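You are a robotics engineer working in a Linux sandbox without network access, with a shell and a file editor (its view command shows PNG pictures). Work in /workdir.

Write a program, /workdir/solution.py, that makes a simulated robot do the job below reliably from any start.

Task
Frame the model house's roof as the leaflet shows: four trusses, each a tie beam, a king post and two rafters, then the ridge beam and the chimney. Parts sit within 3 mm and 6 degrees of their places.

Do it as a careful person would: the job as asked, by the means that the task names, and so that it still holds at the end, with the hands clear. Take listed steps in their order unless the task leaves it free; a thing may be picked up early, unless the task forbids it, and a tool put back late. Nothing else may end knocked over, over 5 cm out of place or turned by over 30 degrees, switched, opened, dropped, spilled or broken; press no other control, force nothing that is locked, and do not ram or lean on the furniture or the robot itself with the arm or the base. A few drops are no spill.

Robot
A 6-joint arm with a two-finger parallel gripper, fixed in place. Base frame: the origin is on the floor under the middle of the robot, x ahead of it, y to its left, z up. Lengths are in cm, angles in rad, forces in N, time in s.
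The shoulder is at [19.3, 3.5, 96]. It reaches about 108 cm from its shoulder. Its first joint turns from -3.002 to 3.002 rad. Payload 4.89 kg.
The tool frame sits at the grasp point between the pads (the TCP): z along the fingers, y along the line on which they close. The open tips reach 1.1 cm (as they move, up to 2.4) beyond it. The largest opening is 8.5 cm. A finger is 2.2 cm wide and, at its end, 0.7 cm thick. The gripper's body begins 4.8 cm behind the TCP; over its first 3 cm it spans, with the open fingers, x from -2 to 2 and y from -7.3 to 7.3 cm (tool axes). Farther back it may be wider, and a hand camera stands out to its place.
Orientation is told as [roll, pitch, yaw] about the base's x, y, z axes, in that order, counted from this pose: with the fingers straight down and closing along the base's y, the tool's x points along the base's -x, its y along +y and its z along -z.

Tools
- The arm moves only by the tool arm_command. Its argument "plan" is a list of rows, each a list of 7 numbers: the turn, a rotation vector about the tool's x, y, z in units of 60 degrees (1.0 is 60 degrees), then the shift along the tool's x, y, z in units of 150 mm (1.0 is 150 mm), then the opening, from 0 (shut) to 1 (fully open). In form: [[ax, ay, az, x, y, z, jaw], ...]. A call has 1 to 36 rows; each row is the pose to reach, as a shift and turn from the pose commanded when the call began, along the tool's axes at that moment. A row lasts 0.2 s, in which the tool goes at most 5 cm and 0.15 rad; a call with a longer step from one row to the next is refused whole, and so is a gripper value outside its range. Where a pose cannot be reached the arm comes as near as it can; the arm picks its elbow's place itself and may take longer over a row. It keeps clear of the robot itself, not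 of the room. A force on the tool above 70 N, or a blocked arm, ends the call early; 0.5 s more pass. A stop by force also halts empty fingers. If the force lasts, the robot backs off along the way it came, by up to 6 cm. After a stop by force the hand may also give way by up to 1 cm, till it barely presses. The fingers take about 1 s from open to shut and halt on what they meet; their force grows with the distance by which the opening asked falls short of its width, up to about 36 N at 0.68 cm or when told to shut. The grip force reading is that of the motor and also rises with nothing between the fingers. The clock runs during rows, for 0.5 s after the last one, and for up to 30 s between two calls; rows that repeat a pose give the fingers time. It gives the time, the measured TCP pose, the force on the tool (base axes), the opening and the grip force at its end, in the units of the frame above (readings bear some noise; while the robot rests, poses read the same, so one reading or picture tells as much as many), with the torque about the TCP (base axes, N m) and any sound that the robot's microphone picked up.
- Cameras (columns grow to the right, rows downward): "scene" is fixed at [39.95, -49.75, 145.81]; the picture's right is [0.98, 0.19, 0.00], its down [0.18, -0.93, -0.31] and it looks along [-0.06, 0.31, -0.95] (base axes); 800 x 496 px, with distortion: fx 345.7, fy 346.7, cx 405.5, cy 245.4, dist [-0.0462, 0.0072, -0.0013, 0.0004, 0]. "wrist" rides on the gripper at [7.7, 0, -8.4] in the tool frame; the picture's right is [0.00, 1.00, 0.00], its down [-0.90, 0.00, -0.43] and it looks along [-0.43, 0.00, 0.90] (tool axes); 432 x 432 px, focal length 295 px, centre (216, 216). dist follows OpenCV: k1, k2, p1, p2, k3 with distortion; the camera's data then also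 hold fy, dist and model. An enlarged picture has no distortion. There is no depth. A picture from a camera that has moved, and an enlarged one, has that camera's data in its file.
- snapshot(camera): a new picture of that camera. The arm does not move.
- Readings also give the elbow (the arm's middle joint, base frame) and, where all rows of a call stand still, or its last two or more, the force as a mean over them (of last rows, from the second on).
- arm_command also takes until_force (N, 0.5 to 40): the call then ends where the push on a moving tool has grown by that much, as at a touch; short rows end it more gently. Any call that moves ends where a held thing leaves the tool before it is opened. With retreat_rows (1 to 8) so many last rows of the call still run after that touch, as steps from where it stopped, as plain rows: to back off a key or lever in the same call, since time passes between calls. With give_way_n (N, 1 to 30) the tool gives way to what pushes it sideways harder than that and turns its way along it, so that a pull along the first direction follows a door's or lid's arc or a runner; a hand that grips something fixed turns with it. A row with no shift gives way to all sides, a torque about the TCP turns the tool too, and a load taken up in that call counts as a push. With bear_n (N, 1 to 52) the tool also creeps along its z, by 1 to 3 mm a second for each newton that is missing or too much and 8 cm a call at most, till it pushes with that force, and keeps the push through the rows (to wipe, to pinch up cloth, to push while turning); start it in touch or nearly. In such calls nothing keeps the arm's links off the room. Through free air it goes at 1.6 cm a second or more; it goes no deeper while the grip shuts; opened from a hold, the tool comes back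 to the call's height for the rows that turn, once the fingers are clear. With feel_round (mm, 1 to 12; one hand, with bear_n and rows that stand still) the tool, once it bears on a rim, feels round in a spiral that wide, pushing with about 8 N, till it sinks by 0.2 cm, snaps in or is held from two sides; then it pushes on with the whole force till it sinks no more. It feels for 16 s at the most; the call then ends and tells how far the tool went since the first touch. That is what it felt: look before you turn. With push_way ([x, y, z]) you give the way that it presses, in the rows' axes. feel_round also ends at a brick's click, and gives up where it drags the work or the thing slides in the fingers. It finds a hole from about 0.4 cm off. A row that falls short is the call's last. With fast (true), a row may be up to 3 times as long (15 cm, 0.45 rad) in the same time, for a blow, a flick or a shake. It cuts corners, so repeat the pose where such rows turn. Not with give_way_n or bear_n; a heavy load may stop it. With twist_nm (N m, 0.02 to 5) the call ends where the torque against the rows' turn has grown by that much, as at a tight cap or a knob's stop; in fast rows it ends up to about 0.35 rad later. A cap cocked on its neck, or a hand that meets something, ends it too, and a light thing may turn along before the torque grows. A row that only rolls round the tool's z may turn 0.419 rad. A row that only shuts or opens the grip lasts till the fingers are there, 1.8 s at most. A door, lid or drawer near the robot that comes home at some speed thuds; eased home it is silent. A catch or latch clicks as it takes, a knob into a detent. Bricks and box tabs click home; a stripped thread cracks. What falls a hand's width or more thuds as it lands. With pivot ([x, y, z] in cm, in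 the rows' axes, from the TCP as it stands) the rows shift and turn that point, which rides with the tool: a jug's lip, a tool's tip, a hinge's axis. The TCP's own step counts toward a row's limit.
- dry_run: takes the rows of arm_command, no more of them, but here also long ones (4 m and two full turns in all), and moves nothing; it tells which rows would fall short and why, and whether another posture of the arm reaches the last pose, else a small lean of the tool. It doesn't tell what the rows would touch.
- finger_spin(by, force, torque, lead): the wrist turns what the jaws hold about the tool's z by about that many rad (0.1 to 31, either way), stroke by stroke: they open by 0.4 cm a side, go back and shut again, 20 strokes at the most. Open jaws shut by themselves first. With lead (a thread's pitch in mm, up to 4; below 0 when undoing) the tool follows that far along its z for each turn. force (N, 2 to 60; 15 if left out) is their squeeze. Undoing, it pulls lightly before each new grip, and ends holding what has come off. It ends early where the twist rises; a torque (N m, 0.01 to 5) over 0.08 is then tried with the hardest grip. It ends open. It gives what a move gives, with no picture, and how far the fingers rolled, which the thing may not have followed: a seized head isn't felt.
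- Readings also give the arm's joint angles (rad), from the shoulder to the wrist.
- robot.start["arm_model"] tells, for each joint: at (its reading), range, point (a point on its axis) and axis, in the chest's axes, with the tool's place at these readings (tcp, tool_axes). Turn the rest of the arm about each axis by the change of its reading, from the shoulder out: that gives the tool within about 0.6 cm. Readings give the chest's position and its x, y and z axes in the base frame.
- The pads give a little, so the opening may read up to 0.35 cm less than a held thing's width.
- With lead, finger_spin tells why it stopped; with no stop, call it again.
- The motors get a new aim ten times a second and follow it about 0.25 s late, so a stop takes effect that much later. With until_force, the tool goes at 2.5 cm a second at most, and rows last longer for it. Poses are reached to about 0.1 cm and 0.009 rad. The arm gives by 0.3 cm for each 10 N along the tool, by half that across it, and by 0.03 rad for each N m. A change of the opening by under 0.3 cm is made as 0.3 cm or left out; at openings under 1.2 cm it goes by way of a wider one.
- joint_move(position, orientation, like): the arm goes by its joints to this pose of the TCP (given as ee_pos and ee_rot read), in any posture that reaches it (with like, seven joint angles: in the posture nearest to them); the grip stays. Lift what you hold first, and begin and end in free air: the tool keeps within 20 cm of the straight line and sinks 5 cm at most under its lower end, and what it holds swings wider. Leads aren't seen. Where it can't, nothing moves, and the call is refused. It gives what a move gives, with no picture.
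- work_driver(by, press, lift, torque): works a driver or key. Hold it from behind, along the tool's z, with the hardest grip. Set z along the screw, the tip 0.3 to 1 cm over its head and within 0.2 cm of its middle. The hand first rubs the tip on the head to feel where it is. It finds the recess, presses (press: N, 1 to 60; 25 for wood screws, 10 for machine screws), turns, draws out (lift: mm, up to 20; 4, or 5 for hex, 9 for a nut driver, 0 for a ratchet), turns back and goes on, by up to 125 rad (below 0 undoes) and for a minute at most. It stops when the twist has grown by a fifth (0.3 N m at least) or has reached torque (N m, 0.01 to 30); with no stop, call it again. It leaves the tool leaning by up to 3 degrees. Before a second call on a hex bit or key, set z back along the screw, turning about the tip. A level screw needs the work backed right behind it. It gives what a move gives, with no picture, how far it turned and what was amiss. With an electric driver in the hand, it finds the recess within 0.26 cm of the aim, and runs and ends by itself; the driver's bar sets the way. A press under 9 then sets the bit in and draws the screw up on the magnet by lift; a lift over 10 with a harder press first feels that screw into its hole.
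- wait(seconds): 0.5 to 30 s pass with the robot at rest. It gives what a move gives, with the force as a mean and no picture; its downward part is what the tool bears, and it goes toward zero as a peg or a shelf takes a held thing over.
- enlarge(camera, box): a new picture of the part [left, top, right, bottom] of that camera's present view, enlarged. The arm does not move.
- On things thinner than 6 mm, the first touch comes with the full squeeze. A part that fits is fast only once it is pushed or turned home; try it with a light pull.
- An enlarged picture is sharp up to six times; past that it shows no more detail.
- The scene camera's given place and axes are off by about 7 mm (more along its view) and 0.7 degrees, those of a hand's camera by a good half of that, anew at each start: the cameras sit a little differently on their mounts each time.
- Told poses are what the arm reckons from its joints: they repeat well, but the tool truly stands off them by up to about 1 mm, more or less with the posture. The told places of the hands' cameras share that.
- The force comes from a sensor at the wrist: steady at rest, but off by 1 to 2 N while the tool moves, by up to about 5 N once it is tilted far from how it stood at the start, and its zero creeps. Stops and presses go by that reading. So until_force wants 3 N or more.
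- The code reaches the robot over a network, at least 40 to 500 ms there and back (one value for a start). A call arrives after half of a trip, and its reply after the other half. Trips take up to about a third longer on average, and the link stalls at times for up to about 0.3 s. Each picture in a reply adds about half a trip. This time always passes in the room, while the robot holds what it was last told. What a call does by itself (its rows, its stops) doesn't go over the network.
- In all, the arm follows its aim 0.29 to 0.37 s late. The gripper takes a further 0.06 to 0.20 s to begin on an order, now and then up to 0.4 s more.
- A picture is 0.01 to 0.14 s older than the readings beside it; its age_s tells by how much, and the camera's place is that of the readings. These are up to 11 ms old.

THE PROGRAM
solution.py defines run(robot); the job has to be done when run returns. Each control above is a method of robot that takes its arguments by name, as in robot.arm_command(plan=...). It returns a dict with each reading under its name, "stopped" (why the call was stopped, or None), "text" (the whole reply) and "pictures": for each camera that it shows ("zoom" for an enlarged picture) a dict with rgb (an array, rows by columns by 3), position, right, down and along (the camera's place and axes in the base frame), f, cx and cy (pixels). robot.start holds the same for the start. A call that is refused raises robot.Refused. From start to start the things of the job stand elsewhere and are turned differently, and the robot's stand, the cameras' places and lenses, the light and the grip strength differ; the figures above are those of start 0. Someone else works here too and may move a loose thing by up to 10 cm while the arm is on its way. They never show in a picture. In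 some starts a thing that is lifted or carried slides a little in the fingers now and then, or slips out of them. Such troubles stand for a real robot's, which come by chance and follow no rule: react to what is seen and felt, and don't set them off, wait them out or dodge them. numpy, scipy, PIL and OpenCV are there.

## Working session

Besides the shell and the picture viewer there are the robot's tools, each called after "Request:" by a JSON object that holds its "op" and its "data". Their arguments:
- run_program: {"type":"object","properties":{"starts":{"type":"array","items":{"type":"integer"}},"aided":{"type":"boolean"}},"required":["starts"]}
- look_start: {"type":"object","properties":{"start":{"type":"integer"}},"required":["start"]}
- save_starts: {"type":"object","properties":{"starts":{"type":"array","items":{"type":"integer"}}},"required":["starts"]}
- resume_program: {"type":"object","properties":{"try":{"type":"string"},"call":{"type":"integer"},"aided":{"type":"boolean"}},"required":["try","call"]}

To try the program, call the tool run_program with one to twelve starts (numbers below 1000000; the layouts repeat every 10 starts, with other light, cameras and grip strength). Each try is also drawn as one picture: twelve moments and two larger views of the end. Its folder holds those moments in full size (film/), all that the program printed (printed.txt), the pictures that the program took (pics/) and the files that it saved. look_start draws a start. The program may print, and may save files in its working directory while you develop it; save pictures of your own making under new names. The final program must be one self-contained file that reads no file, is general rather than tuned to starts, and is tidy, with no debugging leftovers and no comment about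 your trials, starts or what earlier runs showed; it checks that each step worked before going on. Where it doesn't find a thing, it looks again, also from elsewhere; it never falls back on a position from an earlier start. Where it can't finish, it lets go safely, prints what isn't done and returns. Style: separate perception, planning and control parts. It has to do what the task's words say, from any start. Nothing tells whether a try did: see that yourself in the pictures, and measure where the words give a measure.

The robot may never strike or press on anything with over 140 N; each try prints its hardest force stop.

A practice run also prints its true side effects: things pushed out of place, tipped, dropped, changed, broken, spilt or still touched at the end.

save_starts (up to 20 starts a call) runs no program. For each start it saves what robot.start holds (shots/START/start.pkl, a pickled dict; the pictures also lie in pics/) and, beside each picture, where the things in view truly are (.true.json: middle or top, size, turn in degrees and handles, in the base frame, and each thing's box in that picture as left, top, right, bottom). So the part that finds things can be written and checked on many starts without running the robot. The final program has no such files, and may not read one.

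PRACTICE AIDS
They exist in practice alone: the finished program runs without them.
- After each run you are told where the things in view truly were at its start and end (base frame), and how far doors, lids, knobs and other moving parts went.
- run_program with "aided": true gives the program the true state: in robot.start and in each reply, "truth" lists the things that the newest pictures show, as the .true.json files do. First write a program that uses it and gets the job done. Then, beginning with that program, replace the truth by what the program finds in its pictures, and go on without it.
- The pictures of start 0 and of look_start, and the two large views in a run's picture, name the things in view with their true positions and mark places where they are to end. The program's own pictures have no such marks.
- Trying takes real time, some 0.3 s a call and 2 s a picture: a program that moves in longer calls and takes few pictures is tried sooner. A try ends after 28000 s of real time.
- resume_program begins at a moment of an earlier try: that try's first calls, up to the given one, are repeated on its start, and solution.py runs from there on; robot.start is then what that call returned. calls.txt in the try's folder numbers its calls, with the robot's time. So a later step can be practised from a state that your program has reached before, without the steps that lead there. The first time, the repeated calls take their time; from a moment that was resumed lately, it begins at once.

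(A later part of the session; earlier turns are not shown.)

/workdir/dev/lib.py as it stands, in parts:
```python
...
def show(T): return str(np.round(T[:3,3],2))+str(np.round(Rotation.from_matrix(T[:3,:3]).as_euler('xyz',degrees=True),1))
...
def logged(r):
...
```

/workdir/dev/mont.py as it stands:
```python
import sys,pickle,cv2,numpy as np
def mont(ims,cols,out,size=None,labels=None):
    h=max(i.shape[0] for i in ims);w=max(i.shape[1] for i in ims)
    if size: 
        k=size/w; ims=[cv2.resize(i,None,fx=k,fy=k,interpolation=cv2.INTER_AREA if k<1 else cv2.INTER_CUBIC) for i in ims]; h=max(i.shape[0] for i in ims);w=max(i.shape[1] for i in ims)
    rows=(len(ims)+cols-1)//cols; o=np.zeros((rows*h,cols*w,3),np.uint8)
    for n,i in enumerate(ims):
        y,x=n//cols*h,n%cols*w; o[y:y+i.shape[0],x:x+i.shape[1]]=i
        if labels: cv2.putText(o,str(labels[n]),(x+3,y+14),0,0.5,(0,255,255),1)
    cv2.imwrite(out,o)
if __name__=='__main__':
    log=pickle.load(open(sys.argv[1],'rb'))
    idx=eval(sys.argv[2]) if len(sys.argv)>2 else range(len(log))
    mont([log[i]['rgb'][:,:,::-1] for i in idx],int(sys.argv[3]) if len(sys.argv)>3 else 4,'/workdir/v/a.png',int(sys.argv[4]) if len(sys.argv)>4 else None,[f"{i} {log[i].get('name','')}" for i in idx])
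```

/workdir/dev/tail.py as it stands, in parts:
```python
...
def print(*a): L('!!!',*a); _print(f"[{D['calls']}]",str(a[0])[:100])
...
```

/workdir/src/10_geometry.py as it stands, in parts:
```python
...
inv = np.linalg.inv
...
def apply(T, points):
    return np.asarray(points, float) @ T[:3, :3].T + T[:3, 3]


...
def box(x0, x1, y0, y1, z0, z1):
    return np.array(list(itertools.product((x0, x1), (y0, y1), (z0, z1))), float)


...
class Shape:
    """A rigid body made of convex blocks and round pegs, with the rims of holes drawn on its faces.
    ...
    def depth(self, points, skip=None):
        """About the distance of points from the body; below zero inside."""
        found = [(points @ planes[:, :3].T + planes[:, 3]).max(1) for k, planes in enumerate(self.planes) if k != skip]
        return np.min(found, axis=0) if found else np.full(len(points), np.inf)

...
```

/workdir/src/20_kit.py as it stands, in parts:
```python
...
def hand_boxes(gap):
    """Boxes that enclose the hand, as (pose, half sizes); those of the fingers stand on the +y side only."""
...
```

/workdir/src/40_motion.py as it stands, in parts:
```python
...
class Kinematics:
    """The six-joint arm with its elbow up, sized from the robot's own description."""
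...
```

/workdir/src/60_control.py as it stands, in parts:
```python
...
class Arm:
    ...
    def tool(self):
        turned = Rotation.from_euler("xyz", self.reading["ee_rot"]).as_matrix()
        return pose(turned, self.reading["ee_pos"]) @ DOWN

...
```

```bash
cd /workdir; cat dev/tail.py dev/lib.py dev/rv.py dev/lg dev/sub.py dev/t.py dev/t2.py dev/t3.py; ls runs | tail -30; ls runs/019* | head -40
```

```text
# ---- development tail
import pickle, os, time, sys, traceback
np.set_printoptions(suppress=True,linewidth=200,precision=3)
CFG=eval(open('/workdir/dev/cfg.txt').read())
def show(T): return str(np.round(T[:3,3],2))+str(np.round(Rotation.from_matrix(T[:3,:3]).as_euler('xyz',degrees=True),1))
def lean(T): return f"lean {np.degrees(np.arccos(np.clip(-T[2,2],-1,1))):.0f} camz {T[2,0]:.2f}"
LOGF=open('log.txt','w'); D=dict(calls=0,pics=[],b=None,ck=0)
_print=print
def L(*a):
    b=D['b']; _print(f"[{D['calls']} t={b.arm.reading['t'] if b else 0:.0f}]",*a,file=LOGF,flush=True)
def print(*a): L('!!!',*a); _print(f"[{D['calls']}]",str(a[0])[:100])
class Counted:
    def __init__(s,r): s.r=r; s.start=r.start; s.Refused=r.Refused
    def __getattr__(s,n):
        f=getattr(s.r,n)
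        def g(**k):
            out=f(**k); D['calls']+=1; return out
        return g
def wrap(cls,name,after=None,before=None):
    f=getattr(cls,name)
    def g(s,*a,**k):
        t0=time.process_time(); pre=before(s,*a,**k) if before else None
        out=f(s,*a,**k)
        if after: after(s,out,pre,time.process_time()-t0,*a,**k)
        return out
    setattr(cls,name,g)
def note():
    if D['pics'] and D['pics'][-1].get('view') is not None:
        p=D['pics'][-1]; v=p['view']; sc=D['b'].scene
        p.update(bodies=[(b.kind,b.T) for b in sc.bodies],riders=[(b.kind,b.T) for b in v.riders[1:]],offset=v.offset)
def _photo(s,pic,pre,dt,*a):
    if D['pics']: D['pics'][-1].pop('view',None)
    D['pics'].append(dict({k:pic[k] for k in ('position','right','down','along','f','cx','cy')},jpg=cv2.imencode('.jpg',pic['rgb'],[1,97,cv2.IMWRITE_JPEG_SAMPLING_FACTOR,cv2.IMWRITE_JPEG_SAMPLING_FACTOR_444])[1],name=f"{D['calls']} {sys._getframe(4).f_code.co_name}",gap=s.gap,tool=s.tool,bodies=[]))
wrap(Arm,'photograph',_photo)
def _look(s,v,pre,dt,*a): D['pics'][-1]['view']=v; note()
wrap(Surveyor,'look',_look)
def _send(s,ok,pre,dt,poses,**o):
    r=s.reading
    if not ok and sys._getframe(5).f_code.co_name!='g' or CFG.get('verbose') or 'bear_n' in o: L('   send',len(poses),list(o.values()),ok,'off',(s.tool-poses[-1])[:3,3].round(2),'%.3f'%apart(s.tool,poses[-1])[1],'F',r['wrist_force'],'M',r['wrist_torque'],'gap',r['finger_gap'],(r['stopped'] or '')[:60],[l for l in r['text'].split('\n') if l.split(':')[0] not in r and l.strip()][:3] if not ok and not r['stopped'] else '',r.get('sound',''))
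wrap(Arm,'send',_send)
wrap(Arm,'press',lambda s,o,p,dt,T,*a:L('  press',o[0],'twist %.2f'%o[1],'dF',(s.reading['wrist_force']-p).round(1),'short',(s.tool-T)[:3,3].round(2)),lambda s,*a:np.array(s.reading['wrist_force']))
wrap(Arm,'grip',lambda s,o,p,dt,op:L('  grip',op,'gap',s.gap,s.reading['grasp_force'],'F',s.reading['wrist_force']))
wrap(Scene,'find_house',lambda s,o,p,dt,*a:L('find_house',o,show(s.house.T) if o else '','%.1fs'%dt))
wrap(Scene,'calibrate',lambda s,o,p,dt,v:L('calibrated',show(s.house.T),show(v[0].lens.error),'%.2f'%s.merit(s.house,v,[]),v[0].lens.table_colour,'%.1fs'%dt))
wrap(Scene,'detect',lambda s,o,p,dt,k,*a:(note(),dt>.01 and L('detect',k,[(b.middle.round(1).tolist(),round(float(b.merit),2),b.flat) for b in o],'missing',s.missing(k),'%.1fs'%dt)))
for n in ('follow','examine'): wrap(Scene,n,lambda s,o,p,dt,b,v,n=n:(note(),L(' ',n,f"pic {len(D['pics'])-1}",b.kind,o,'%.2f'%b.merit,b.flat,show(b.T),'moved',show(inv(p)@b.T))),lambda s,b,v:b.T)
wrap(Scene,'tell_apart',lambda s,o,p,dt,b,v:len(v)<5 and L('  tell_apart %.2f'%o,'FLIPPED'*int(apart(p,b.T)[1]>1)),lambda s,b,v:b.T)
wrap(Scene,'track_load',lambda s,o,p,dt,v:(note(),D.update(track='',load=f"pic {len(D['pics'])-1} load {s.load.merit:.2f} slid {(shift(0,0,-1.5)@s.load.T@inv(p)@shift(0,0,1.5))[[0,2],3].round(2)} {rotation_vector(s.load.T@inv(p))[1]/DEG:.1f}")),lambda s,v:s.load.T)
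def _track(s,o,p,dt,b,v):
    note(); D['track']=f"{b.kind} {o:.2f} {(inv(p)@b.T)[:2,3].round(2)}"
    if len(v)>1: L('ROOF',D['track'],[round(float(s.merit(b,v,s.bodies)),2) for b in s.built.values()])
wrap(Scene,'track',_track,lambda s,b,v:b.T)
wrap(Scene,'enter',lambda s,o,p,dt,b,P:L('ENTER',P[0].name,b.bearer is not None,min((show(inv(s.house.T@T)@p) for T in P[0].poses if apart(s.house.T@T,p)[1]<1),default='?')),lambda s,b,P:b.T)
wrap(Planner,'route',lambda s,o,p,dt,b,*a,**k:L(' route',b.kind,b.middle.round(1),'%.1f'%o[1],[(float(h.grasp.width),float(h.to_take),h.station.support and h.station.support.kind,lean(h.station.T@h.grasp.T)) for h in o[0] or []],'%.1fs'%dt))
wrap(Builder,'take',None,lambda s,b,h:L('TAKE',b.kind,show(b.T),'tip',apply(h.grasp.T,(0,0,2.4)).round(1),lean(b.T@h.grasp.T)))
wrap(Builder,'put',None,lambda s,h:L('PUT',h.station.place.name if h.station.place else h.station.support and h.station.support.kind))
wrap(Builder,'sight',lambda s,o,p,dt,st:L('  sight',D['load'],D['track'],'off',show(inv(s.scene.house.T)@s.arm.tool@s.scene.load.T@inv(inv(s.scene.house.T)@o@s.scene.load.T))[:0],(inv(s.scene.house.T)[:3,:3]@(apply(s.arm.tool,s.scene.load.middle)-apply(o,s.scene.load.middle))).round(2),(inv(s.scene.house.T)[:3,:3]@rotation_vector(s.arm.tool@inv(o))/DEG).round(1)))
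def checkpoint(s,*a):
    sc=s.scene; note()
    if sc.load: return
    keep={b:b.views for b in sc.bodies+sc.lost}; names=[p for st in STEPS for p in st]
    B=[dict({k:v for k,v in vars(b).items() if k not in('shape','views','bearer')},built=next((names.index(p) for p,q in sc.built.items() if q is b),None),lost=b in sc.lost,latest=b is s.latest) for b in sc.bodies+sc.lost]
    pickle.dump(dict(B=B,start=D['start'],error=s.lens.error,colour=s.lens.table_colour,table=sc.table,bounds=sc.bounds,ground=sc.ground.points,aim=s.arm.aim,doubt=s.arm.doubt,opening=s.arm.opening,reading={k:v for k,v in s.arm.reading.items() if k!='pictures'},calls=D['calls']),open(f"ck{D['calls']}.pkl",'wb'))
    L('--- checkpoint',D['calls'],'built',len(sc.built))
    if len(sc.built)>=CFG.get('upto',99) or s.arm.reading['t']>CFG.get('tmax',1e9): raise SystemExit
wrap(Builder,'advance',None,checkpoint)
def restore(robot,f):
    d=pickle.load(open(f,'rb')); robot.start=d['start']; s=Builder(robot); sc=s.scene; names=[p for st in STEPS for p in st]
    for e in d['B']:
        b=Body(e['kind'],e['T']); vars(b).update({k:v for k,v in e.items() if k not in('built','lost','latest')}); (sc.lost if e['lost'] else sc.bodies).append(b)
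        if b.kind=='house': sc.house=b
        if e['built'] is not None: sc.built[names[e['built']]]=b; b.bearer=sc.house
        if e['latest']: s.latest=b
    s.lens.error,s.lens.table_colour,sc.table,sc.bounds,sc.ground=d['error'],d['colour'],d['table'],d['bounds'],ConvexHull(d['ground'])
    s.arm.aim,s.arm.doubt,s.arm.opening,s.arm.reading,D['calls'],D['start']=d['aim'],d['doubt'],d['opening'],d['reading'],d['calls'],d['start']
    return s
def run(robot):
    robot=Counted(robot)
    if CFG.get('resume'): b=restore(robot,CFG['resume'])
    else:
        st=robot.start; D['start']=dict(st,pictures={'wrist':dict(st['pictures']['wrist'],rgb=st['pictures']['wrist']['rgb'][:1])}); b=Builder(robot)
    D['b']=b
    global MOST_SETBACKS
    MOST_SETBACKS=CFG.get('setbacks',MOST_SETBACKS)
    try: b.build(); b.finish()
    except SystemExit: pass
    except Exception: _print(traceback.format_exc()[-900:]); L(traceback.format_exc())
    finally:
        note()
        for p in D['pics']: p.pop('view',None)
        pickle.dump(dict(log=D['pics'],error=b.lens.error,colour=b.lens.table_colour,start=D['start']),open('log.pkl','wb')); L('END cpu %.0f'%time.process_time()); LOGF.close()
import sys,pickle,glob,time
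sys.path.insert(0,'/workdir/dev')
from mont import mont
for f in sorted(glob.glob('/workdir/src/*.py')): exec(compile(open(f).read(),f,'exec'))
np.set_printoptions(suppress=True,linewidth=200,precision=3)
def at(x,y,z,yaw,rx=0,ry=0): return shift(x,y,z)@turn(Z,yaw*DEG)@turn(Y,ry*DEG)@turn(X,rx*DEG)
def show(T): return str(np.round(T[:3,3],2))+str(np.round(Rotation.from_matrix(T[:3,:3]).as_euler('xyz',degrees=True),1))
def draw(view,bodies,k=2,others=None):
    im=cv2.resize(view.rgb[:,:,::-1],None,fx=k,fy=k,interpolation=cv2.INTER_CUBIC)
    for t in traces(bodies,[view],others or bodies):
        t.search(.12)
        for p,c,m,n in zip(t.pixels,t.clarity,t.miss,t.noise):
            x,y=np.round((p+.5)*k-.5).astype(int); im[max(y,0):y+2,max(x,0):x+2]=(0,255,0) if c>.5 and abs(m)<1.5*n else (255,0,255)
    return im
def survey(s,run='009'):
    d=pickle.load(open(f'/workdir/runs/{run}_start{s}/log.pkl','rb')); st=d['start']
    tool=pose(Rotation.from_euler('xyz',st['ee_rot']).as_matrix(),st['ee_pos'])@DOWN
    lens=Lens(st['pictures']['wrist'],tool)
    return st,lens,[View(p,lens,p['gap']) for p in d['log']]
def true_house(st):
    t=[t for t in st['truth'] if t['name']=='model house'][0]
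    return at(*t['centre'][:2],74,t['yaw'])@shift(1.75,0,0)
def calib0(lens,V):
    P=[]
    for v in V[:4]:
        p=Body('pads',v.tool,pads_shape(v.gap),True); v.riders.append(p); P.append(p)
    fit({p:np.zeros(6) for p in P},V[:4],[],[1.5,1.2,1,.6,.3,.2,.1,.1],lens_spread=np.r_[[.6]*3,[.0]*3])
    return P
def calib(lens,V,h,P):
    fit({h:np.array([1,1,1,.001,.001,.1])},V,[],[1.4,1,.6],drift=0)
    fit({h:np.array([1,1,1,.001,.001,.1]),**{p:np.zeros(6) for p in P}},V,[],[.45,.45,.35,.3,.2,.15,.1,.1,.1],lens_spread=np.r_[[.3]*3,[.01]*3])
NAMES={'rafter':'rafter','tie beam':'tie','king post':'post','model house':'house'}
def compare(bodies,truth):
    out=[]
    for t in truth:
        k=NAMES.get(t['name']); c=[b for b in bodies if b.kind==k]
        if not c: out.append(f"NO {k}"); continue
        b=min(c,key=lambda b:np.linalg.norm(b.middle-t['centre'])); d=np.linalg.norm(b.middle-t['centre'])
        dy=(np.degrees(np.arctan2(b.T[1,0],b.T[0,0]))-t['yaw']+180)%360-180; tilt=np.degrees(np.arccos(b.T[2,2]))
        if k!='rafter': dy=(dy+90)%180-90
        bad=d>.35 or 3<abs(dy)<177
        if bad: out.append(f"{k} {t['centre']} d={d:.2f} dy={dy:.0f} tilt {tilt:.0f}/{t['tilt']} m={b.merit:.2f}")
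        elif abs(dy)>90: out.append('flip')
    return out
def load_det(s):
    st,lens,V=survey(s); lens.table_colour=table_colour(V[:4]); sc=Scene()
    B,lens.error,O=pickle.load(open(f'/workdir/dev/det{s}.pkl','rb'))
    for v,o in zip(V,O): v.offset=o
    for k,T,f in B: b=Body(k,T); b.flat=f; sc.bodies.append(b)
    sc.house=sc.bodies[0]; sc.table=sc.house.T[2,3]; sc.low,sc.high=sc.house.middle[:2]-(45,70),sc.house.middle[:2]+(50,70)
    return st,lens,V,sc
def load_old(s):
    st,lens,V,sc=load_det(s); kin=Kinematics(st); pl=Planner(kin,lens,sc)
    sc.house.T[2,3]-=.18; sc.table-=.18
    for b in sc.bodies[1:]:
        if b.flat: b.T[2,3]+=sc.table+RACK_PLATE*(b.kind=='post')-apply(b.T,b.shape.corners)[:,2].min()
    sc.ground=ConvexHull(np.vstack([apply(b.T,b.shape.corners)[:,:2] for b in sc.bodies if b.kind!='leaflet']))
    return st,lens,V,sc,kin,pl
def rundir(r): return sorted(glob.glob(f'/workdir/runs/{r}' if '_' in r else f'/workdir/runs/{r}_*'))[0]
def logged(r):
    d=pickle.load(open(rundir(r)+'/log.pkl','rb')); st=d['start']
    tool=pose(Rotation.from_euler('xyz',st['ee_rot']).as_matrix(),st['ee_pos'])@DOWN
    lens=Lens(st['pictures']['wrist'],tool); lens.error=d['error']; lens.table_colour=d['colour']; d['lens']=lens
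    def V(i):
        p=d['log'][i]; v=View(dict(p,rgb=cv2.imdecode(p['jpg'],1)),lens,p['gap']); v.offset=p.get('offset',v.offset)
        R=[Body(k,T,rides=True) for k,T in p.get('riders',[]) if k in SHAPES]; v.riders+=R
        return v,[Body(k,T) for k,T in p['bodies']],R
    return d,V
exec(open('/workdir/dev/lib.py').read())
d,V=logged(sys.argv[1]); ims=[];lab=[]
for i in eval(sys.argv[2]):
    v,B,R=V(i)
    k=float(sys.argv[4]) if len(sys.argv)>4 else 1.3
    ims.append(draw(v,B+R,k,B) if len(sys.argv)<6 else cv2.resize(v.rgb[:,:,::-1],None,fx=k,fy=k)); lab.append(f"{i} {d['log'][i]['name']}")
mont(ims,int(sys.argv[3]) if len(sys.argv)>3 else 3,'/workdir/v/a.png',None,lab)
#!/bin/bash
# dev/lg RUN_startS from to
awk -F'[][ ]' -v a=$2 -v b=$3 '$2>=a && $2<=b' /workdir/runs/$1/log.txt | grep -v checkpoint | sed -e 's/  */ /g' -e 's/\[ /[/g' -e 's/ \]/]/g' -e 's/ t=[0-9]*//' | cut -c1-${4:-170}
def sub(f,*pairs):
    f='/workdir/'+f; s=open(f).read()
    for a,b in pairs:
        assert a in s,(f,a)
        s=s.replace(a,b)
    open(f,'w').write(s)
def between(f,a,b,new):
    f='/workdir/'+f; s=open(f).read(); i=s.index(a); j=s.index(b,i) if b else len(s)
    open(f,'w').write(s[:i]+new+s[j:])
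exec(open('/workdir/dev/lib.py').read())
for k in PARTS:
    t0=time.time(); g=grasps_of(k); print(k,len(g),round(time.time()-t0,1),len(resting_faces(k)),len(resting_faces(k,.2)))
for s in eval(sys.argv[1]):
    st,lens,V,sc,kin,pl=load_old(s)
    print('start',s); T0=time.time()
    while sc.open_places():
        P=sc.open_places(); C=[b for b in sc.of_kind(P[0].kind) if not b.bearer]
        if not C: print('  none',P[0].kind); sc.built[P[0]]=None; continue
        t0=time.time(); R=[pl.route(b,P[:1]) for b in C]
        i=int(np.argmin([r[1]+5*pl.is_covered(b) for r,b in zip(R,C)]))
        if R[i][0] is None: R=[pl.route(b,P[:1],by_table=True) for b in C]; i=int(np.argmin([r[1] for r in R]))
        b=C[i]; txt=''; T=b.T
        for h in R[i][0] or []:
            txt+=f" w{h.grasp.width} {np.degrees(np.arccos(-(T@h.grasp.T)[2,2])):.0f}>{np.degrees(np.arccos(-(h.station.T@h.grasp.T)[2,2])):.0f} {h.station.support.kind if h.station.support else 'table'};"; T=h.station.T
        print('  ',P[0].kind,np.round([r[1] for r in R],1),txt,f'{time.time()-t0:.1f}s')
        b.T=sc.house.T@P[0].T; sc.enter(b,P)
exec(open('/workdir/dev/lib.py').read())
st,lens,V,sc,kin,pl=load_old(int(sys.argv[1]))
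for k,step in zip(('tie','post'),STEPS):
    for b,p in zip(sc.of_kind(k),step): b.T=sc.house.T@p.T; sc.enter(b,[p])
P=sc.open_places()
def desc(T): return f"lean {np.degrees(np.arccos(-T[2,2])):.0f} camz {T[2,0]:.2f}"
for b in sc.of_kind('rafter'):
    t0=time.time(); hops,c=pl.route(b,P[1:2]); print(show(b.T),b.flat,round(c,1),round(time.time()-t0,1)); sp=pl.space(b); S=Station(b.T)
    for h in hops or []:
        g=h.grasp; print('    w',g.width,'gcost %.1f'%g.cost,'tip',apply(g.T,(0,0,2.4)).round(1),desc(S.T@g.T),'lack %.1f'%pl.rate(sp,S,g)[0],'->',h.station.support and h.station.support.kind,desc(h.station.T@g.T),'lack %.1f'%pl.rate(sp,h.station,g)[0], 'head down' if h.station.T[2,0]>.9 else ''); S=h.station
print([(b.kind,b.middle.round()) for b in sc.bodies if b.kind in('holder','chimney','rack','house','leaflet')])
exec(open('/workdir/dev/lib.py').read())
from collections import Counter
G=grasps_of('rafter'); print(len(G))
# rafter lying on its side (y up)
T=shift(0,0,.7)@turn(X,np.pi/2)
rows=[]
for g in G:
    tool=T@g.T; lean=np.degrees(np.arccos(np.clip(-tool[2,2],-1,1)))
    if lean<80 and abs(tool[2,1])<.1: rows.append((g.width,round(lean),round(apply(T,g.hull)[:,2].min(),2)))
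c={}
for w,l,z in rows: c.setdefault((w,l),[]).append(z)
for k in sorted(c): print(k,len(c[k]),sorted(set(c[k])))
print(hand_hull(2.4))
008_start27
009_start1
009_start12
009_start13
009_start17
009_start18
009_start20
009_start24
009_start25
009_start26
009_start9
011_start20
012_start0
013_start12
014_start12
015_start12
016_start12
017_start12
018_start12
018_start20
019_start1
019_start12
019_start13
019_start17
019_start18
019_start20
019_start24
019_start25
019_start26
019_start9
runs/019_start1:
calls.txt
ck106.pkl
ck129.pkl
ck146.pkl
ck163.pkl
ck180.pkl
ck202.pkl
ck246.pkl
ck302.pkl
ck354.pkl
ck50.pkl
ck68.pkl
ck87.pkl
film.png
log.pkl
log.txt
printed.txt
solution.py

runs/019_start12:
calls.txt
ck116.pkl
ck315.pkl
ck46.pkl
ck62.pkl
ck79.pkl
ck95.pkl
ck97.pkl
ck99.pkl
film.png
log.pkl
log.txt
printed.txt
solution.py

runs/019_start13:
calls.txt
ck103.pkl
ck126.pkl
```

View /workdir/runs/019_start20/film.png

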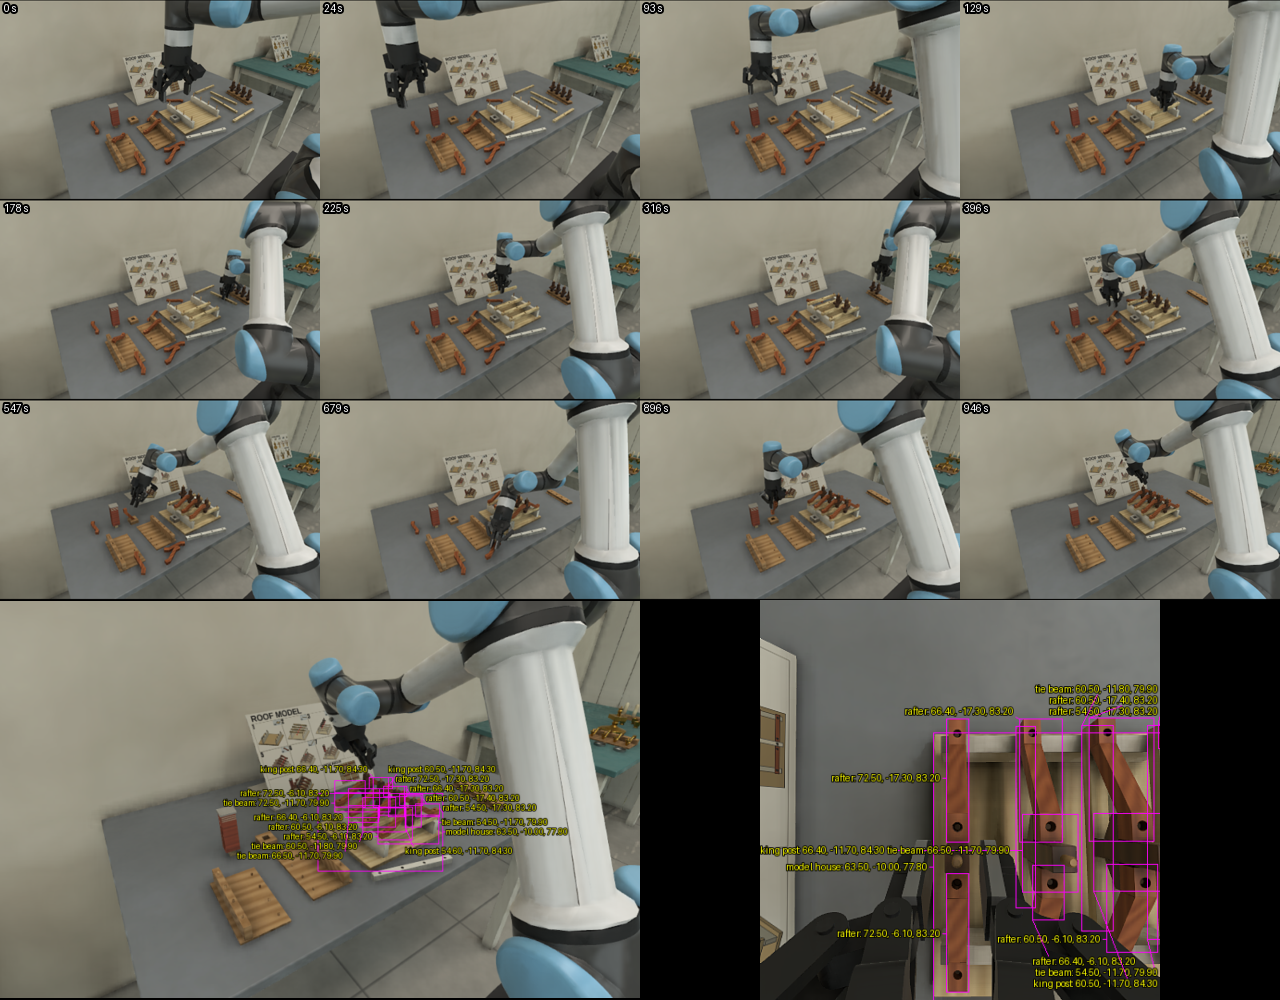

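```bash
cd /workdir; dev/lg 019_start20 170 330 200; ls start0/pics; ls v | head -30
```

```text
[170] press True twist 0.06 dF [-0.1 -0.7 -0.3] short [-0.09 -0.04 0.03]
[171] press True twist 0.08 dF [-0.9 0.2 5.8] short [-0.09 -0.02 0.21]
[172] sight pic 62 load 0.96 slid [-0.01 0.01] 0.2 house 0.83 [0.03 -0.02] off [-0.01 -0.01 -0.01] [0. 0.3 -0.2]
[173] grip 3.0 gap 2.99 0.2 F [0.5, 0.5, 1.0]
[175] follow pic 63 post True 0.85 False [66.48 -11.62 79.26][-0.1 -1. 90.2] moved [0.03 -0. -0.06][-0. -0.5 0.2]
[175] ENTER king post 3 True [0.06 0.03 -0.07][-0.1 -0.9 -0.]
[175] route post [68. -53.8 79.4] 3.5 [(1.4, 3.0, 'house', 'lean 0 camz 0.00')] 0.2s
[175] TAKE post [67.95 -53.84 74.54][-0. 0. 79.8] tip [0. 0. 5.4] lean 0 camz 0.00
[177] follow pic 64 post True 0.94 True [68. -53.7 74.54][-0. 0. 79.8] moved [0.14 -0.02 0.][-0. 0. 0.]
[180] grip 0 gap 1.39 32.1 F [0.8, 0.2, 0.8]
[181] PUT king post 4
[183] sight pic 65 load 0.94 slid [0.02 0.01] 0.2 house 0.80 [-0.07 0.01] off [0.08 -0.01 4.13] [0.1 0.1 0.2]
[185] sight pic 66 load 0.92 slid [0. 0.01] 0.3 house 0.84 [0.01 0.02] off [-0.02 0.01 1.69] [0.1 0.4 -0.4]
[186] press True twist 0.05 dF [-0.1 -0.4 0.2] short [-0.02 -0.04 -0.05]
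[187] press True twist 0.02 dF [0.4 0.4 2.8] short [-0.02 -0.07 0.16]
[188] sight pic 67 load 0.91 slid [-0.01 0.] 0.2 house 0.89 [-0. -0.01] off [0.09 -0. -0.05] [-0.2 0.2 0.2]
[189] grip 3.0 gap 2.96 0.1 F [0.3, 0.4, 0.3]
[191] follow pic 68 post True 0.90 False [72.46 -11.67 79.18][0. 1.1 -89.9] moved [0.02 -0.03 0.06][0.2 0.8 0.2]
[191] ENTER king post 4 True [0.09 -0.07 -0.17][0. 1. -0.2]
[197] ROOF house 0.74 [0. 0.03] [0.78, 0.84, 0.84, 0.86, 0.7, 0.7, 0.67, 0.72]
[201] tell_apart 0.15 
[201] examine pic 73 rafter True 0.93 True [73.65 8.19 75.12][0. -25.8 120.7] moved [0. 0.08 0.07][0.1 -0.7 0.2]
[201] route rafter [73.6 8.2 75.1] 3.7 [(1.4, 3.0, 'house', 'lean 30 camz 0.50')] 2.6s
[201] TAKE rafter [73.65 8.19 75.12][0. -25.8 120.7] tip [-0.4 0. -0.4] lean 4 camz 0.07
[203] follow pic 74 rafter True 0.94 True [73.64 8.37 75.12][0. -25.8 120.8] moved [0.14 -0.09 -0.07][0. 0. 0.]
[206] grip 0 gap 1.39 32.1 F [0.6, 0.1, 0.2]
[207] PUT rafter 1 on the chimney's side
[209] sight pic 75 load 1.00 slid [0.04 0.05] -0.2 house 0.77 [-0.07 0.04] off [0.17 -0.02 4.25] [-0.1 0.1 -0.6]
[211] sight pic 76 load 1.00 slid [-0.06 0.05] 1.2 house 0.76 [-0.01 0.01] off [0.13 0.07 3.61] [-0.1 -1.4 -0.3]
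[213] press True twist 0.11 dF [-0.7 0.5 -0.5] short [0.03 0.01 -0.]
[214] press True twist 0.11 dF [-0.1 -0.1 3.] short [0.04 0.02 0.15]
[215] sight pic 77 load 1.01 slid [0. -0.01] 0.1 house 0.80 [0.01 0.01] off [-0.04 0.04 -0.02] [0. -0.3 0.2]
[216] grip 3.0 gap 2.99 0.0 F [-0.2, 0.5, -0.3]
[218] follow pic 78 rafter True 0.97 False [54.62 -5.95 82.97][-0.3 -1. 90.6] moved [0.08 -0.05 0.01][-0.3 -1.1 0.2]
[218] ENTER rafter 1 on the chimney's side True [0.05 -0.05 -0.17][-0.3 -0.9 0.2]
[222] tell_apart 0.22 
[222] examine pic 80 rafter True 0.88 False [63.42 14.84 77.17][-0.9 0.1 90.5] moved [0.09 0.01 0.07][1.1 0. -0.3]
[222] route rafter [63.4 14.8 77.2] 3.4 [(1.4, 3.0, 'house', 'lean 0 camz 0.00')] 0.3s
[222] TAKE rafter [63.42 14.84 77.17][-0.9 0.1 90.5] tip [-0.1 0. -1.2] lean 1 camz -0.00
[224] follow pic 81 rafter True 0.93 False [63.39 14.79 77.17][-0.3 0.1 90.2] moved [-0.06 0.03 0.][0.6 0. -0.3]
[227] grip 0 gap 1.39 31.4 F [0.5, 0.4, 0.5]
[228] PUT rafter 2 on the chimney's side
[230] sight pic 82 load 0.98 slid [-0.11 0.02] -0.2 house 0.76 [0.1 -0.06] off [0.04 0.08 4.22] [-0.4 -0.3 0.]
[232] sight pic 83 load 1.00 slid [-0.01 0.02] -0.1 house 0.84 [0.01 -0.01] off [-0.01 0.03 1.65] [-0.1 -0.1 0.]
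[233] press True twist 0.05 dF [-0.4 -0.4 -0.1] short [0.06 0.01 -0.]
[234] press True twist 0.19 dF [-1.3 1.2 5.] short [0.08 -0.02 0.21]
[235] sight pic 84 load 1.02 slid [0.01 0.03] -0.1 house 0.82 [0.02 0.] off [-0. 0.07 0.01] [-0. -0.5 0.]
[236] grip 3.0 gap 2.96 0.1 F [0.1, 0.7, 0.0]
[238] follow pic 85 rafter True 0.93 False [60.57 -6.07 83.13][0.2 0.7 89.9] moved [0.02 0.03 0.02][0.2 0.4 -0.3]
[238] ENTER rafter 2 on the chimney's side True [0.01 -0.04 -0.01][0.2 0.8 -0.2]
[242] tell_apart 0.18 
[242] examine pic 87 rafter True 0.87 False [64.61 31.31 77.15][-0.7 0.1 -48.8] moved [0.02 -0.1 0.09][-2.6 0.6 1.7]
[242] route rafter [64.6 31.3 77.1] 3.5 [(1.4, 3.0, 'house', 'lean 0 camz 0.00')] 0.4s
[242] TAKE rafter [64.61 31.31 77.15][-0.7 0.1 -48.8] tip [1.2 0. -2.1] lean 1 camz -0.00
[244] follow pic 88 rafter True 0.90 False [64.59 31.36 77.15][0. 0.1 -49.1] moved [-0.05 0.01 0.][0.7 0. -0.3]
[247] grip 0 gap 1.39 31.7 F [0.4, 0.4, 0.6]
[248] PUT rafter 3 on the chimney's side
[251] sight pic 89 load 0.97 slid [-0.07 0.02] -0.1 house 0.76 [-0.04 -0.02] off [0.07 -0.03 4.22] [0. -0.1 -0.]
[253] sight pic 90 load 1.02 slid [-0.02 0.03] -0.2 house 0.82 [0.03 0.02] off [-0.03 -0.08 1.72] [0.1 -0.1 0.1]
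[255] press True twist 0.03 dF [0.3 -0.3 0.3] short [-0.03 0.02 0.]
[256] press True twist 0.08 dF [-1.3 0.9 4.7] short [-0.02 0.03 0.21]
[257] sight pic 91 load 1.02 slid [-0. 0.01] -0.1 house 0.86 [0.02 -0.01] off [-0.04 -0.01 -0.02] [0.1 -0.3 -0.1]
[258] grip 3.0 gap 2.96 0.0 F [0.4, 0.8, 0.8]
[260] follow pic 92 rafter True 0.93 False [66.46 -6.02 83.1][0.1 0.7 89.9] moved [0.02 0.05 0.01][0.2 0.5 -0.2]
[260] ENTER rafter 3 on the chimney's side True [0.06 0.06 -0.02][0.1 0.8 -0.2]
[264] tell_apart 0.56 
[264] examine pic 94 rafter True 0.94 True [80.79 -12.87 74.64][90. -0. 27.4] moved [-0.09 0.02 0.][6.4 0. -3.3]
[264] route rafter [80.8 -12.9 74.6] 11.7 [(1.35, 2.95, 'holder', 'lean 54 camz -0.59'), (1.4, 3.0, 'house', 'lean 60 camz 0.87')] 0.7s
[264] TAKE rafter [80.79 -12.87 74.64][90. -0. 27.4] tip [0.1 0.3 -0.2] lean 45 camz 0.71
[266] follow pic 95 rafter True 0.89 True [80.83 -12.76 74.64][90. -0. 27.4] moved [0.09 -0. -0.08][0. 0. 0.]
[269] grip 0 gap 1.36 31.6 F [1.0, 1.0, 0.1]
[270] PUT holder
[272] sight pic 96 load 0.84 slid [-0.05 0.11] -0.3 holder 0.87 [-0.07 -0.] off [0.03 -0.04 4.9] [0.2 0.2 0.5]
[274] sight pic 97 load 0.92 slid [0.02 0.03] -0.0 holder 0.89 [-0.04 0.02] off [0.04 -0.06 2.47] [0.4 0.4 0.]
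[276] press True twist 0.07 dF [0.3 0.1 0.4] short [-0.03 -0.01 0.01]
[277] press True twist 0.06 dF [-1.1 0.6 3.6] short [-0.06 -0.02 0.17]
[278] sight pic 98 load 0.97 slid [-0.02 0.01] -0.0 holder 0.95 [-0.01 -0.02] off [0.04 -0.04 -0.02] [0.3 -0.2 0.]
[279] grip 2.95 gap 2.92 0.1 F [-0.1, -0.3, 1.2]
[281] follow pic 99 rafter True 0.94 False [76.02 21. 78.72][8.1 -88. 81.6] moved [0.18 -0.1 -0.09][-0.6 1.8 -0.4]
[281] route rafter [76. 21. 78.7] 4.8 [(1.4, 3.0, 'house', 'lean 60 camz 0.87')] 0.3s
[281] TAKE rafter [76.02 21. 78.72][8.1 -88. 81.6] tip [-1.2 0. -0.6] lean 28 camz -0.47
[283] follow pic 100 rafter True 0.86 False [75.82 21.04 78.76][-8.8 -87.9 98.7] moved [0.04 0.2 -0.03][0.2 0.1 0.6]
[286] grip 0 gap 1.39 32.2 F [1.0, 0.3, 1.5]
[287] PUT rafter 4 on the chimney's side
[289] sight pic 101 load 0.95 slid [-0.02 0.04] -0.4 house 0.82 [-0.08 0.] off [0.09 0. 4.24] [0.1 0.2 -0.2]
[291] sight pic 102 load 0.97 slid [0.01 -0.] -0.0 house 0.89 [-0. -0.] off [-0. 0.05 1.71] [0.1 0.2 -0.2]
[293] press True twist 0.02 dF [0.3 0.1 -0.2] short [-0.01 0.02 0.01]
[294] press True twist 0.05 dF [-0.7 -0.6 6.] short [0.03 0.01 0.21]
[295] sight pic 103 load 0.94 slid [-0.01 0.03] -0.0 house 0.88 [-0.02 -0.02] off [0.04 0.05 -0.04] [-0.1 -0.2 -0.]
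[296] grip 3.0 gap 2.99 0.0 F [1.3, 0.0, -0.3]
[298] follow pic 104 rafter True 0.96 False [72.53 -6. 82.99][0.2 0.7 90.1] moved [-0.01 -0. -0.07][-0. 0.7 0.1]
[298] ENTER rafter 4 on the chimney's side True [-0.06 -0.04 -0.12][0.2 0.8 -0.2]
[304] ROOF house 0.75 [-0.02 0.12] [0.74, 0.84, 0.82, 0.75, 0.7, 0.65, 0.68, 0.71, 0.85, 0.87, 0.88, 0.88]
[308] tell_apart 0.43 
[308] examine pic 109 rafter True 0.87 True [48.7 12.54 74.64][90. -0. 59.] moved [0.1 -0. -0.09][-0. 0.1 0.]
[308] route rafter [48.7 12.5 74.6] 12.8 [(1.6, 2.4, 'holder', 'lean 60 camz -0.87'), (1.4, 3.0, 'house', 'lean 75 camz 0.97')] 2.4s
[308] TAKE rafter [48.7 12.54 74.64][90. -0. 59.] tip [3.8 0. -1.8] lean 30 camz 0.50
[310] follow pic 110 rafter True 0.90 True [48.68 12.51 74.64][90. -0. 58.9] moved [-0.03 -0. 0.][0. -0. 0.]
[313] grip 0 gap 1.6 31.4 F [1.5, 0.4, -0.3]
[314] PUT holder
[316] sight pic 111 load 0.89 slid [0.03 0.12] -0.3 holder 0.96 [0.03 0.02] off [-0.06 0.1 4.92] [0.4 0.4 0.]
[318] sight pic 112 load 0.94 slid [-0.01 0.05] 0.2 holder 0.89 [0.02 0.01] off [-0.01 -0.01 2.46] [-0.2 0.2 -0.1]
[319] press True twist 0.06 dF [-0.4 0.1 -0.1] short [0.04 0. 0.02]
[320] press False twist 0.07 dF [0.4 -0.4 0.8] short [-0. 0.03 0.22]
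[321] sight pic 113 load 1.02 slid [-0.04 0.03] 0.1 holder 0.95 [-0.02 -0.04] off [0.01 0.03 0.04] [0.1 -0. -0.2]
[322] grip 3.2 gap 3.25 0.1 F [0.7, -0.2, 2.2]
[324] follow pic 114 rafter True 0.94 False [75.98 21. 78.77][12.6 -88.2 77.3] moved [-0.02 -0.01 -0.07][-0.2 1.7 -0.5]
[324] route rafter [76. 21. 78.8] 4.8 [(1.4, 3.0, 'house', 'lean 60 camz 0.87')] 0.3s
[324] TAKE rafter [75.98 21. 78.77][12.6 -88.2 77.3] tip [-1.2 0. -0.6] lean 28 camz -0.47
[326] follow pic 115 rafter True 0.90 False [75.84 21.05 78.78][-18.7 -88.2 108.4] moved [0.02 0.14 -0.05][-0.3 -0.1 0.9]
[329] grip 0 gap 1.39 31.8 F [1.8, 0.5, 1.4]
[330] PUT rafter 1 on the far side
000_scene.json
000_scene.png
000_wrist.json
000_wrist.png
a.png
b.png
```

```bash
cd /workdir; for s in 17 9 13 18 24 1 25 26; do echo "=== $s"; cat runs/019_start$s/printed.txt | head -14; done; dev/lg 019_start17 370 440 190
```

```text
=== 17
[277] Trying again: a rafter lies otherwise than thought.
[420] Trying again: the rafter does not go into its place.
[460] Trying again: the rafter does not go into its place.
[522] Trying again: the rafter does not go into its place.
[560] Trying again: the hand has no room to put the rafter down.
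[573] Trying again: the arm stopped on its way.
[612] Trying again: the rafter does not go into its place.
[650] Trying again: the rafter does not go into its place.
[650] Not done: rafter 1 on the far side, rafter 2 on the far side, rafter 3 on the far side, rafter 4 on 
=== 9
[373] Trying again: the rafter does not go into its place.
[408] Trying again: the rafter does not go into its place.
[448] Trying again: the rafter does not go into its place.
[485] Trying again: the rafter does not go into its place.
[619] Trying again: the arm stopped on its way.
[620] Trying again: no clear way for the arm.
[620] Trying again: no clear way for the arm.
[620] Trying again: no clear way for the arm.
[620] Not done: rafter 2 on the far side, rafter 3 on the far side, rafter 4 on the far side, ridge beam, 
=== 13
[166] Trying again: the arm stopped on its way.
[342] Trying again: the arm stopped on its way.
[504] Trying again: no rafter can be reached.
[504] Trying again: no rafter can be reached.
[504] Trying again: no rafter can be reached.
[504] Trying again: no rafter can be reached.
[504] Trying again: no rafter can be reached.
[504] Trying again: no rafter can be reached.
[504] Not done: rafter 4 on the far side, ridge beam, chimney.
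=== 18
[233] Trying again: the hand has no room to put the rafter down.
[497] Trying again: the hand has no room to put the rafter down.
[525] Trying again: the hand has no room to put the rafter down.
[566] Trying again: the rafter does not go into its place.
[575] Trying again: no place to look from.
[602] Trying again: the holder may have moved.
[702] Trying again: no place to look from.
[702] Trying again: no place to look from.
[702] Not done: ridge beam, chimney.
=== 24
[398] Trying again: a rafter lies otherwise than thought.
[434] Trying again: a rafter lies otherwise than thought.
[452] Trying again: no rafter can be reached.
[452] Trying again: no rafter can be reached.
[452] Trying again: no rafter can be reached.
[452] Trying again: no rafter can be reached.
[452] Trying again: no rafter can be reached.
[452] Trying again: no rafter can be reached.
[452] Not done: rafter 4 on the far side, ridge beam, chimney.
=== 1
[288] Trying again: the rafter does not go into its place.
[302] Trying again: the rafter did not stay where it was put.
[354] Trying again: a rafter is not to be found.
[361] Trying again: the arm stopped on its way.
[362] Trying again: the arm stopped on its way.
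[363] Trying again: the arm stopped on its way.
[364] Trying again: the arm stopped on its way.
[365] Trying again: the arm stopped on its way.
[365] Not done: rafter 1 on the chimney's side, rafter 2 on the chimney's side, rafter 3 on the chimney's 
=== 25
[129] Trying again: a tie did not come free.
[317] Trying again: the house may have moved.
[319] Trying again: the hand has no room to put the rafter down.
[358] Trying again: the hand has no room to put the rafter down.
[359] Trying again: the arm stopped on its way.
[363] Trying again: the hand has no room to put the rafter down.
[395] Trying again: the hand has no room to put the rafter down.
[396] Trying again: the arm stopped on its way.
[396] Not done: rafter 1 on the chimney's side, rafter 2 on the chimney's side, rafter 3 on the chimney's 
=== 26
[543] Trying again: no place to look from.
[543] Trying again: no place to look from.
[543] Trying again: no place to look from.
[543] Trying again: no place to look from.
[543] Trying again: no place to look from.
[543] Trying again: no place to look from.
[543] Trying again: no place to look from.
[543] Trying again: no place to look from.
[543] Not done: ridge beam, chimney.
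[371] press False twist 0.01 dF [0.1 -0.4 0.7] short [-0.03 0.06 0.42]
[372] send 2 [8.0, 3.0, [-0.9677146512483907, -0.0057966001768764985, 0.2519816524781029]] False off [0.01 -0.16 -2.06] 0.012 F [-0.1, 2.0, 1.6] M [-0.04, 0.15, -0.21] gap 1.63 stopped in ro
[373] press False twist 0.04 dF [0.4 0.3 0.1] short [-0.02 -0.12 0.12]
[374] sight pic 137 load 0.95 slid [-0. 0.01] -0.2 house 0.90 [-0.02 0.] off [0.12 -0.13 -0.07] [-0.3 -0.3 -0.]
[375] grip 3.2 gap 3.24 0.0 F [0.1, 1.9, 1.7]
[377] follow pic 138 rafter True 0.94 False [32.44 58.02 79.79][-104.5 -89.7 151.] moved [-0.02 -0.06 -0.08][-0.5 -0.5 -0.3]
[377] route rafter [32.4 58. 79.8] 5.7 [(1.4, 3.0, 'house', 'lean 60 camz 0.87')] 0.4s
[377] TAKE rafter [32.44 58.02 79.79][-104.5 -89.7 151.] tip [3.3 0. -2.1] lean 30 camz -0.50
[379] follow pic 139 rafter True 0.95 False [32.37 58.14 79.89][-40.3 -89.9 86.8] moved [0.1 0.13 -0.03][-0. 0.2 -0.2]
[382] grip 0 gap 1.39 30.9 F [-0.3, 0.4, 1.4]
[383] PUT rafter 4 on the chimney's side
[385] sight pic 140 load 1.02 slid [-0.08 -0.] 0.1 house 0.90 [-0.06 0.] off [0.06 -0.04 4.1] [0.3 0.2 -0.1]
[387] sight pic 141 load 1.03 slid [-0.02 0.01] 0.2 house 0.91 [-0.01 -0.03] off [-0.01 0.06 1.67] [0.3 -0.1 -0.1]
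[389] press True twist 0.02 dF [0. 0. 0.1] short [0.02 0.02 -0.03]
[390] press False twist 0.00 dF [0.3 -0.2 1.7] short [-0. -0.01 0.55]
[391] sight pic 142 load 1.03 slid [0.02 -0.03] -0.2 house 0.92 [-0. -0.] off [0.01 0. 0.39] [-0.2 -0.1 0.1]
[393] sight pic 143 load 1.04 slid [-0. 0.02] 0.1 house 0.90 [-0. 0.02] off [-0. -0.02 2.51] [-0.2 -0.2 -0.3]
[395] sight pic 144 load 1.03 slid [-0. -0.] 0.0 house 0.90 [0.01 0.] off [-0.04 0.01 1.62] [0. 0.2 0.2]
[396] press True twist 0.11 dF [-0.5 -1.1 0.5] short [-0.03 0.01 0.04]
[397] press False twist 0.15 dF [-0.1 0.7 0.4] short [-0.05 0.01 0.55]
[398] sight pic 145 load 1.02 slid [0.01 -0.02] -0.2 house 0.91 [-0.03 -0.] off [-0.02 -0.03 0.36] [-0. 0. 0.]
[400] sight pic 146 load 1.04 slid [0.01 -0.01] -0.0 house 0.78 [0.03 -0.01] off [-0.04 0.05 2.55] [0.1 0.1 0.]
[402] sight pic 147 load 1.03 slid [-0.02 0.01] 0.7 house 0.90 [-0. 0.01] off [-0.01 -0. 1.83] [0. -1.1 0.3]
[403] press True twist 0.31 dF [0.4 -0.9 -2.] short [-0.01 -0.01 -0.03]
[405] sight pic 148 load 1.04 slid [-0.01 0.01] 0.1 house 0.92 [-0.01 -0.01] off [0.04 -0.02 2.35] [-0.1 0.5 -0.4]
[407] sight pic 149 load 1.04 slid [-0. 0.01] 0.0 house 0.90 [0.01 -0.] off [0.03 -0.01 1.64] [-0.1 0.4 -0.3]
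[409] press True twist 0.08 dF [0.4 0. 0.4] short [-0.01 -0.01 0.]
[410] press False twist 0.10 dF [0.1 0.1 0.6] short [-0.01 0.01 0.53]
[411] sight pic 150 load 1.03 slid [0.01 -0.02] -0.2 house 0.91 [-0. 0.01] off [0. -0.02 0.36] [0.1 0.1 -0.1]
[413] sight pic 151 load 1.03 slid [0. -0.03] 0.1 house 0.78 [-0.03 0.01] off [0.15 -0.05 2.43] [0. 0.1 0.1]
[415] sight pic 152 load 1.04 slid [0. 0.02] 0.2 house 0.86 [-0.03 -0.01] off [-0.11 0.02 1.99] [0. -0.6 0.1]
[417] press True twist 0.02 dF [0.4 -0.3 0.1] short [-0.03 0.02 -0.1]
[418] press False twist 0.05 dF [-0.1 1. 0.7] short [-0.03 0.02 0.65]
[419] sight pic 153 load 0.99 slid [0.01 -0.02] -0.1 house 0.92 [0.01 0.01] off [-0.06 -0.02 0.35] [-0.1 0.3 -0.1]
[420] !!! Trying again: the rafter does not go into its place.
[420] route rafter [42. 58.9 85.6] 5.1 [(1.4, 0.0, 'house', 'lean 59 camz 0.86')] 0.1s
[420] PUT rafter 4 on the chimney's side
[422] sight pic 154 load 1.04 slid [-0.02 0.04] 0.3 house 0.89 [0.02 -0.01] off [0.03 -0.03 4.15] [0.3 -0.2 -0.3]
[424] sight pic 155 load 1.01 slid [0.02 -0.04] 0.3 house 0.85 [-0.01 0.02] off [-0.06 0. 1.91] [-0.1 -0.7 -0.1]
[426] press True twist 0.07 dF [-0.6 -3.1 4.] short [-0.05 0.02 0.18]
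[427] press False twist 0.21 dF [3.5 3.5 -6.1] short [-0.04 0.02 0.55]
[428] sight pic 156 load 0.91 slid [0.06 -0.16] 3.1 house 0.90 [-0.01 0.] off [-0.26 -0.03 0.75] [0.3 -3.7 0.]
[430] sight pic 157 load 1.01 slid [-0.01 0.02] 0.7 house 0.82 [0.05 0.01] off [-0.11 0.05 2.83] [-0.1 -3.3 0.3]
[432] sight pic 158 load 1.01 slid [-0.02 0.02] 0.3 house 0.85 [-0.03 0.03] off [-0.05 -0.05 1.81] [0.1 -0.7 -0.2]
[434] press True twist 0.05 dF [-2.6 -1.1 1.3] short [-0.11 0.08 0.02]
[435] press False twist 0.03 dF [1.4 1.6 -1.9] short [-0.11 0.04 0.62]
[436] sight pic 159 load 0.95 slid [-0.02 -0.04] 4.5 house 0.91 [-0.01 -0.02] off [-0.31 -0.03 0.71] [-0. -4.4 0.1]
[438] sight pic 160 load 1.02 slid [-0.02 0.03] 0.3 house 0.78 [0.04 0.02] off [-0.13 -0.01 2.7] [-0.1 -4.5 0.3]
[440] sight pic 161 load 1.02 slid [-0. 0.01] 0.4 house 0.88 [-0.03 0.02] off [-0.03 -0.05 1.84] [0.2 -0.9 0.1]
```

```bash
cd /workdir; export OMP_NUM_THREADS=1 OPENBLAS_NUM_THREADS=1; python3 dev/rv.py 019_start17 "(139,141,142,156)" 2 1.4 raw; cat > dev/e1.py <<'E'
exec(open('/workdir/dev/lib.py').read())
d,V=logged('019_start17')
v,B,R=V(142)
kin=Kinematics(d['start']); house=B[0]
H=inv(house.T)
print(show(H@v.tool), v.gap, show(H@R[0].T))
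for k,(Bx,half) in enumerate(hand_boxes(v.gap)):
    for s in (1,-1):
        c=apply(Bx,box(*np.outer(half,(-1,1)).ravel()))*(1,s,1)
        sh=Shape([apply(v.tool,c)])
        for b in B:
            if np.linalg.norm(b.middle-v.tool[:3,3])<30:
                P=apply(b.T,b.shape.surface); dd=sh.depth(P)
                if dd.min()<0.8: print(k,s,b.kind,round(dd.min(),2),apply(H,P[dd.argmin()]).round(2), 'tool',apply(inv(v.tool),P[dd.argmin()]).round(2))
E
python3 dev/e1.py
```

```text
[-11.01   9.04   8.74][179.4 -60.    0.7] 1.39 [-5.61  9.03  9.6 ][  0.1   0.1 179.9]
0 1 house 0.43 [-9.06  8.77  7.7 ] tool [0.07 0.27 2.2 ]
0 1 tie 0.01 [-9.53  8.33  6.61] tool [-1.11  0.69  2.34]
0 -1 house 0.49 [-9.33  9.23  6.1 ] tool [-1.45 -0.21  2.77]
0 -1 tie 0.0 [-9.53  9.73  6.61] tool [-1.1  -0.71  2.35]
1 1 tie 0.7 [-9.53  8.33  6.61] tool [-1.11  0.69  2.34]
1 -1 tie 0.68 [-10.39   9.74   6.61] tool [-1.53 -0.71  1.6 ]
```

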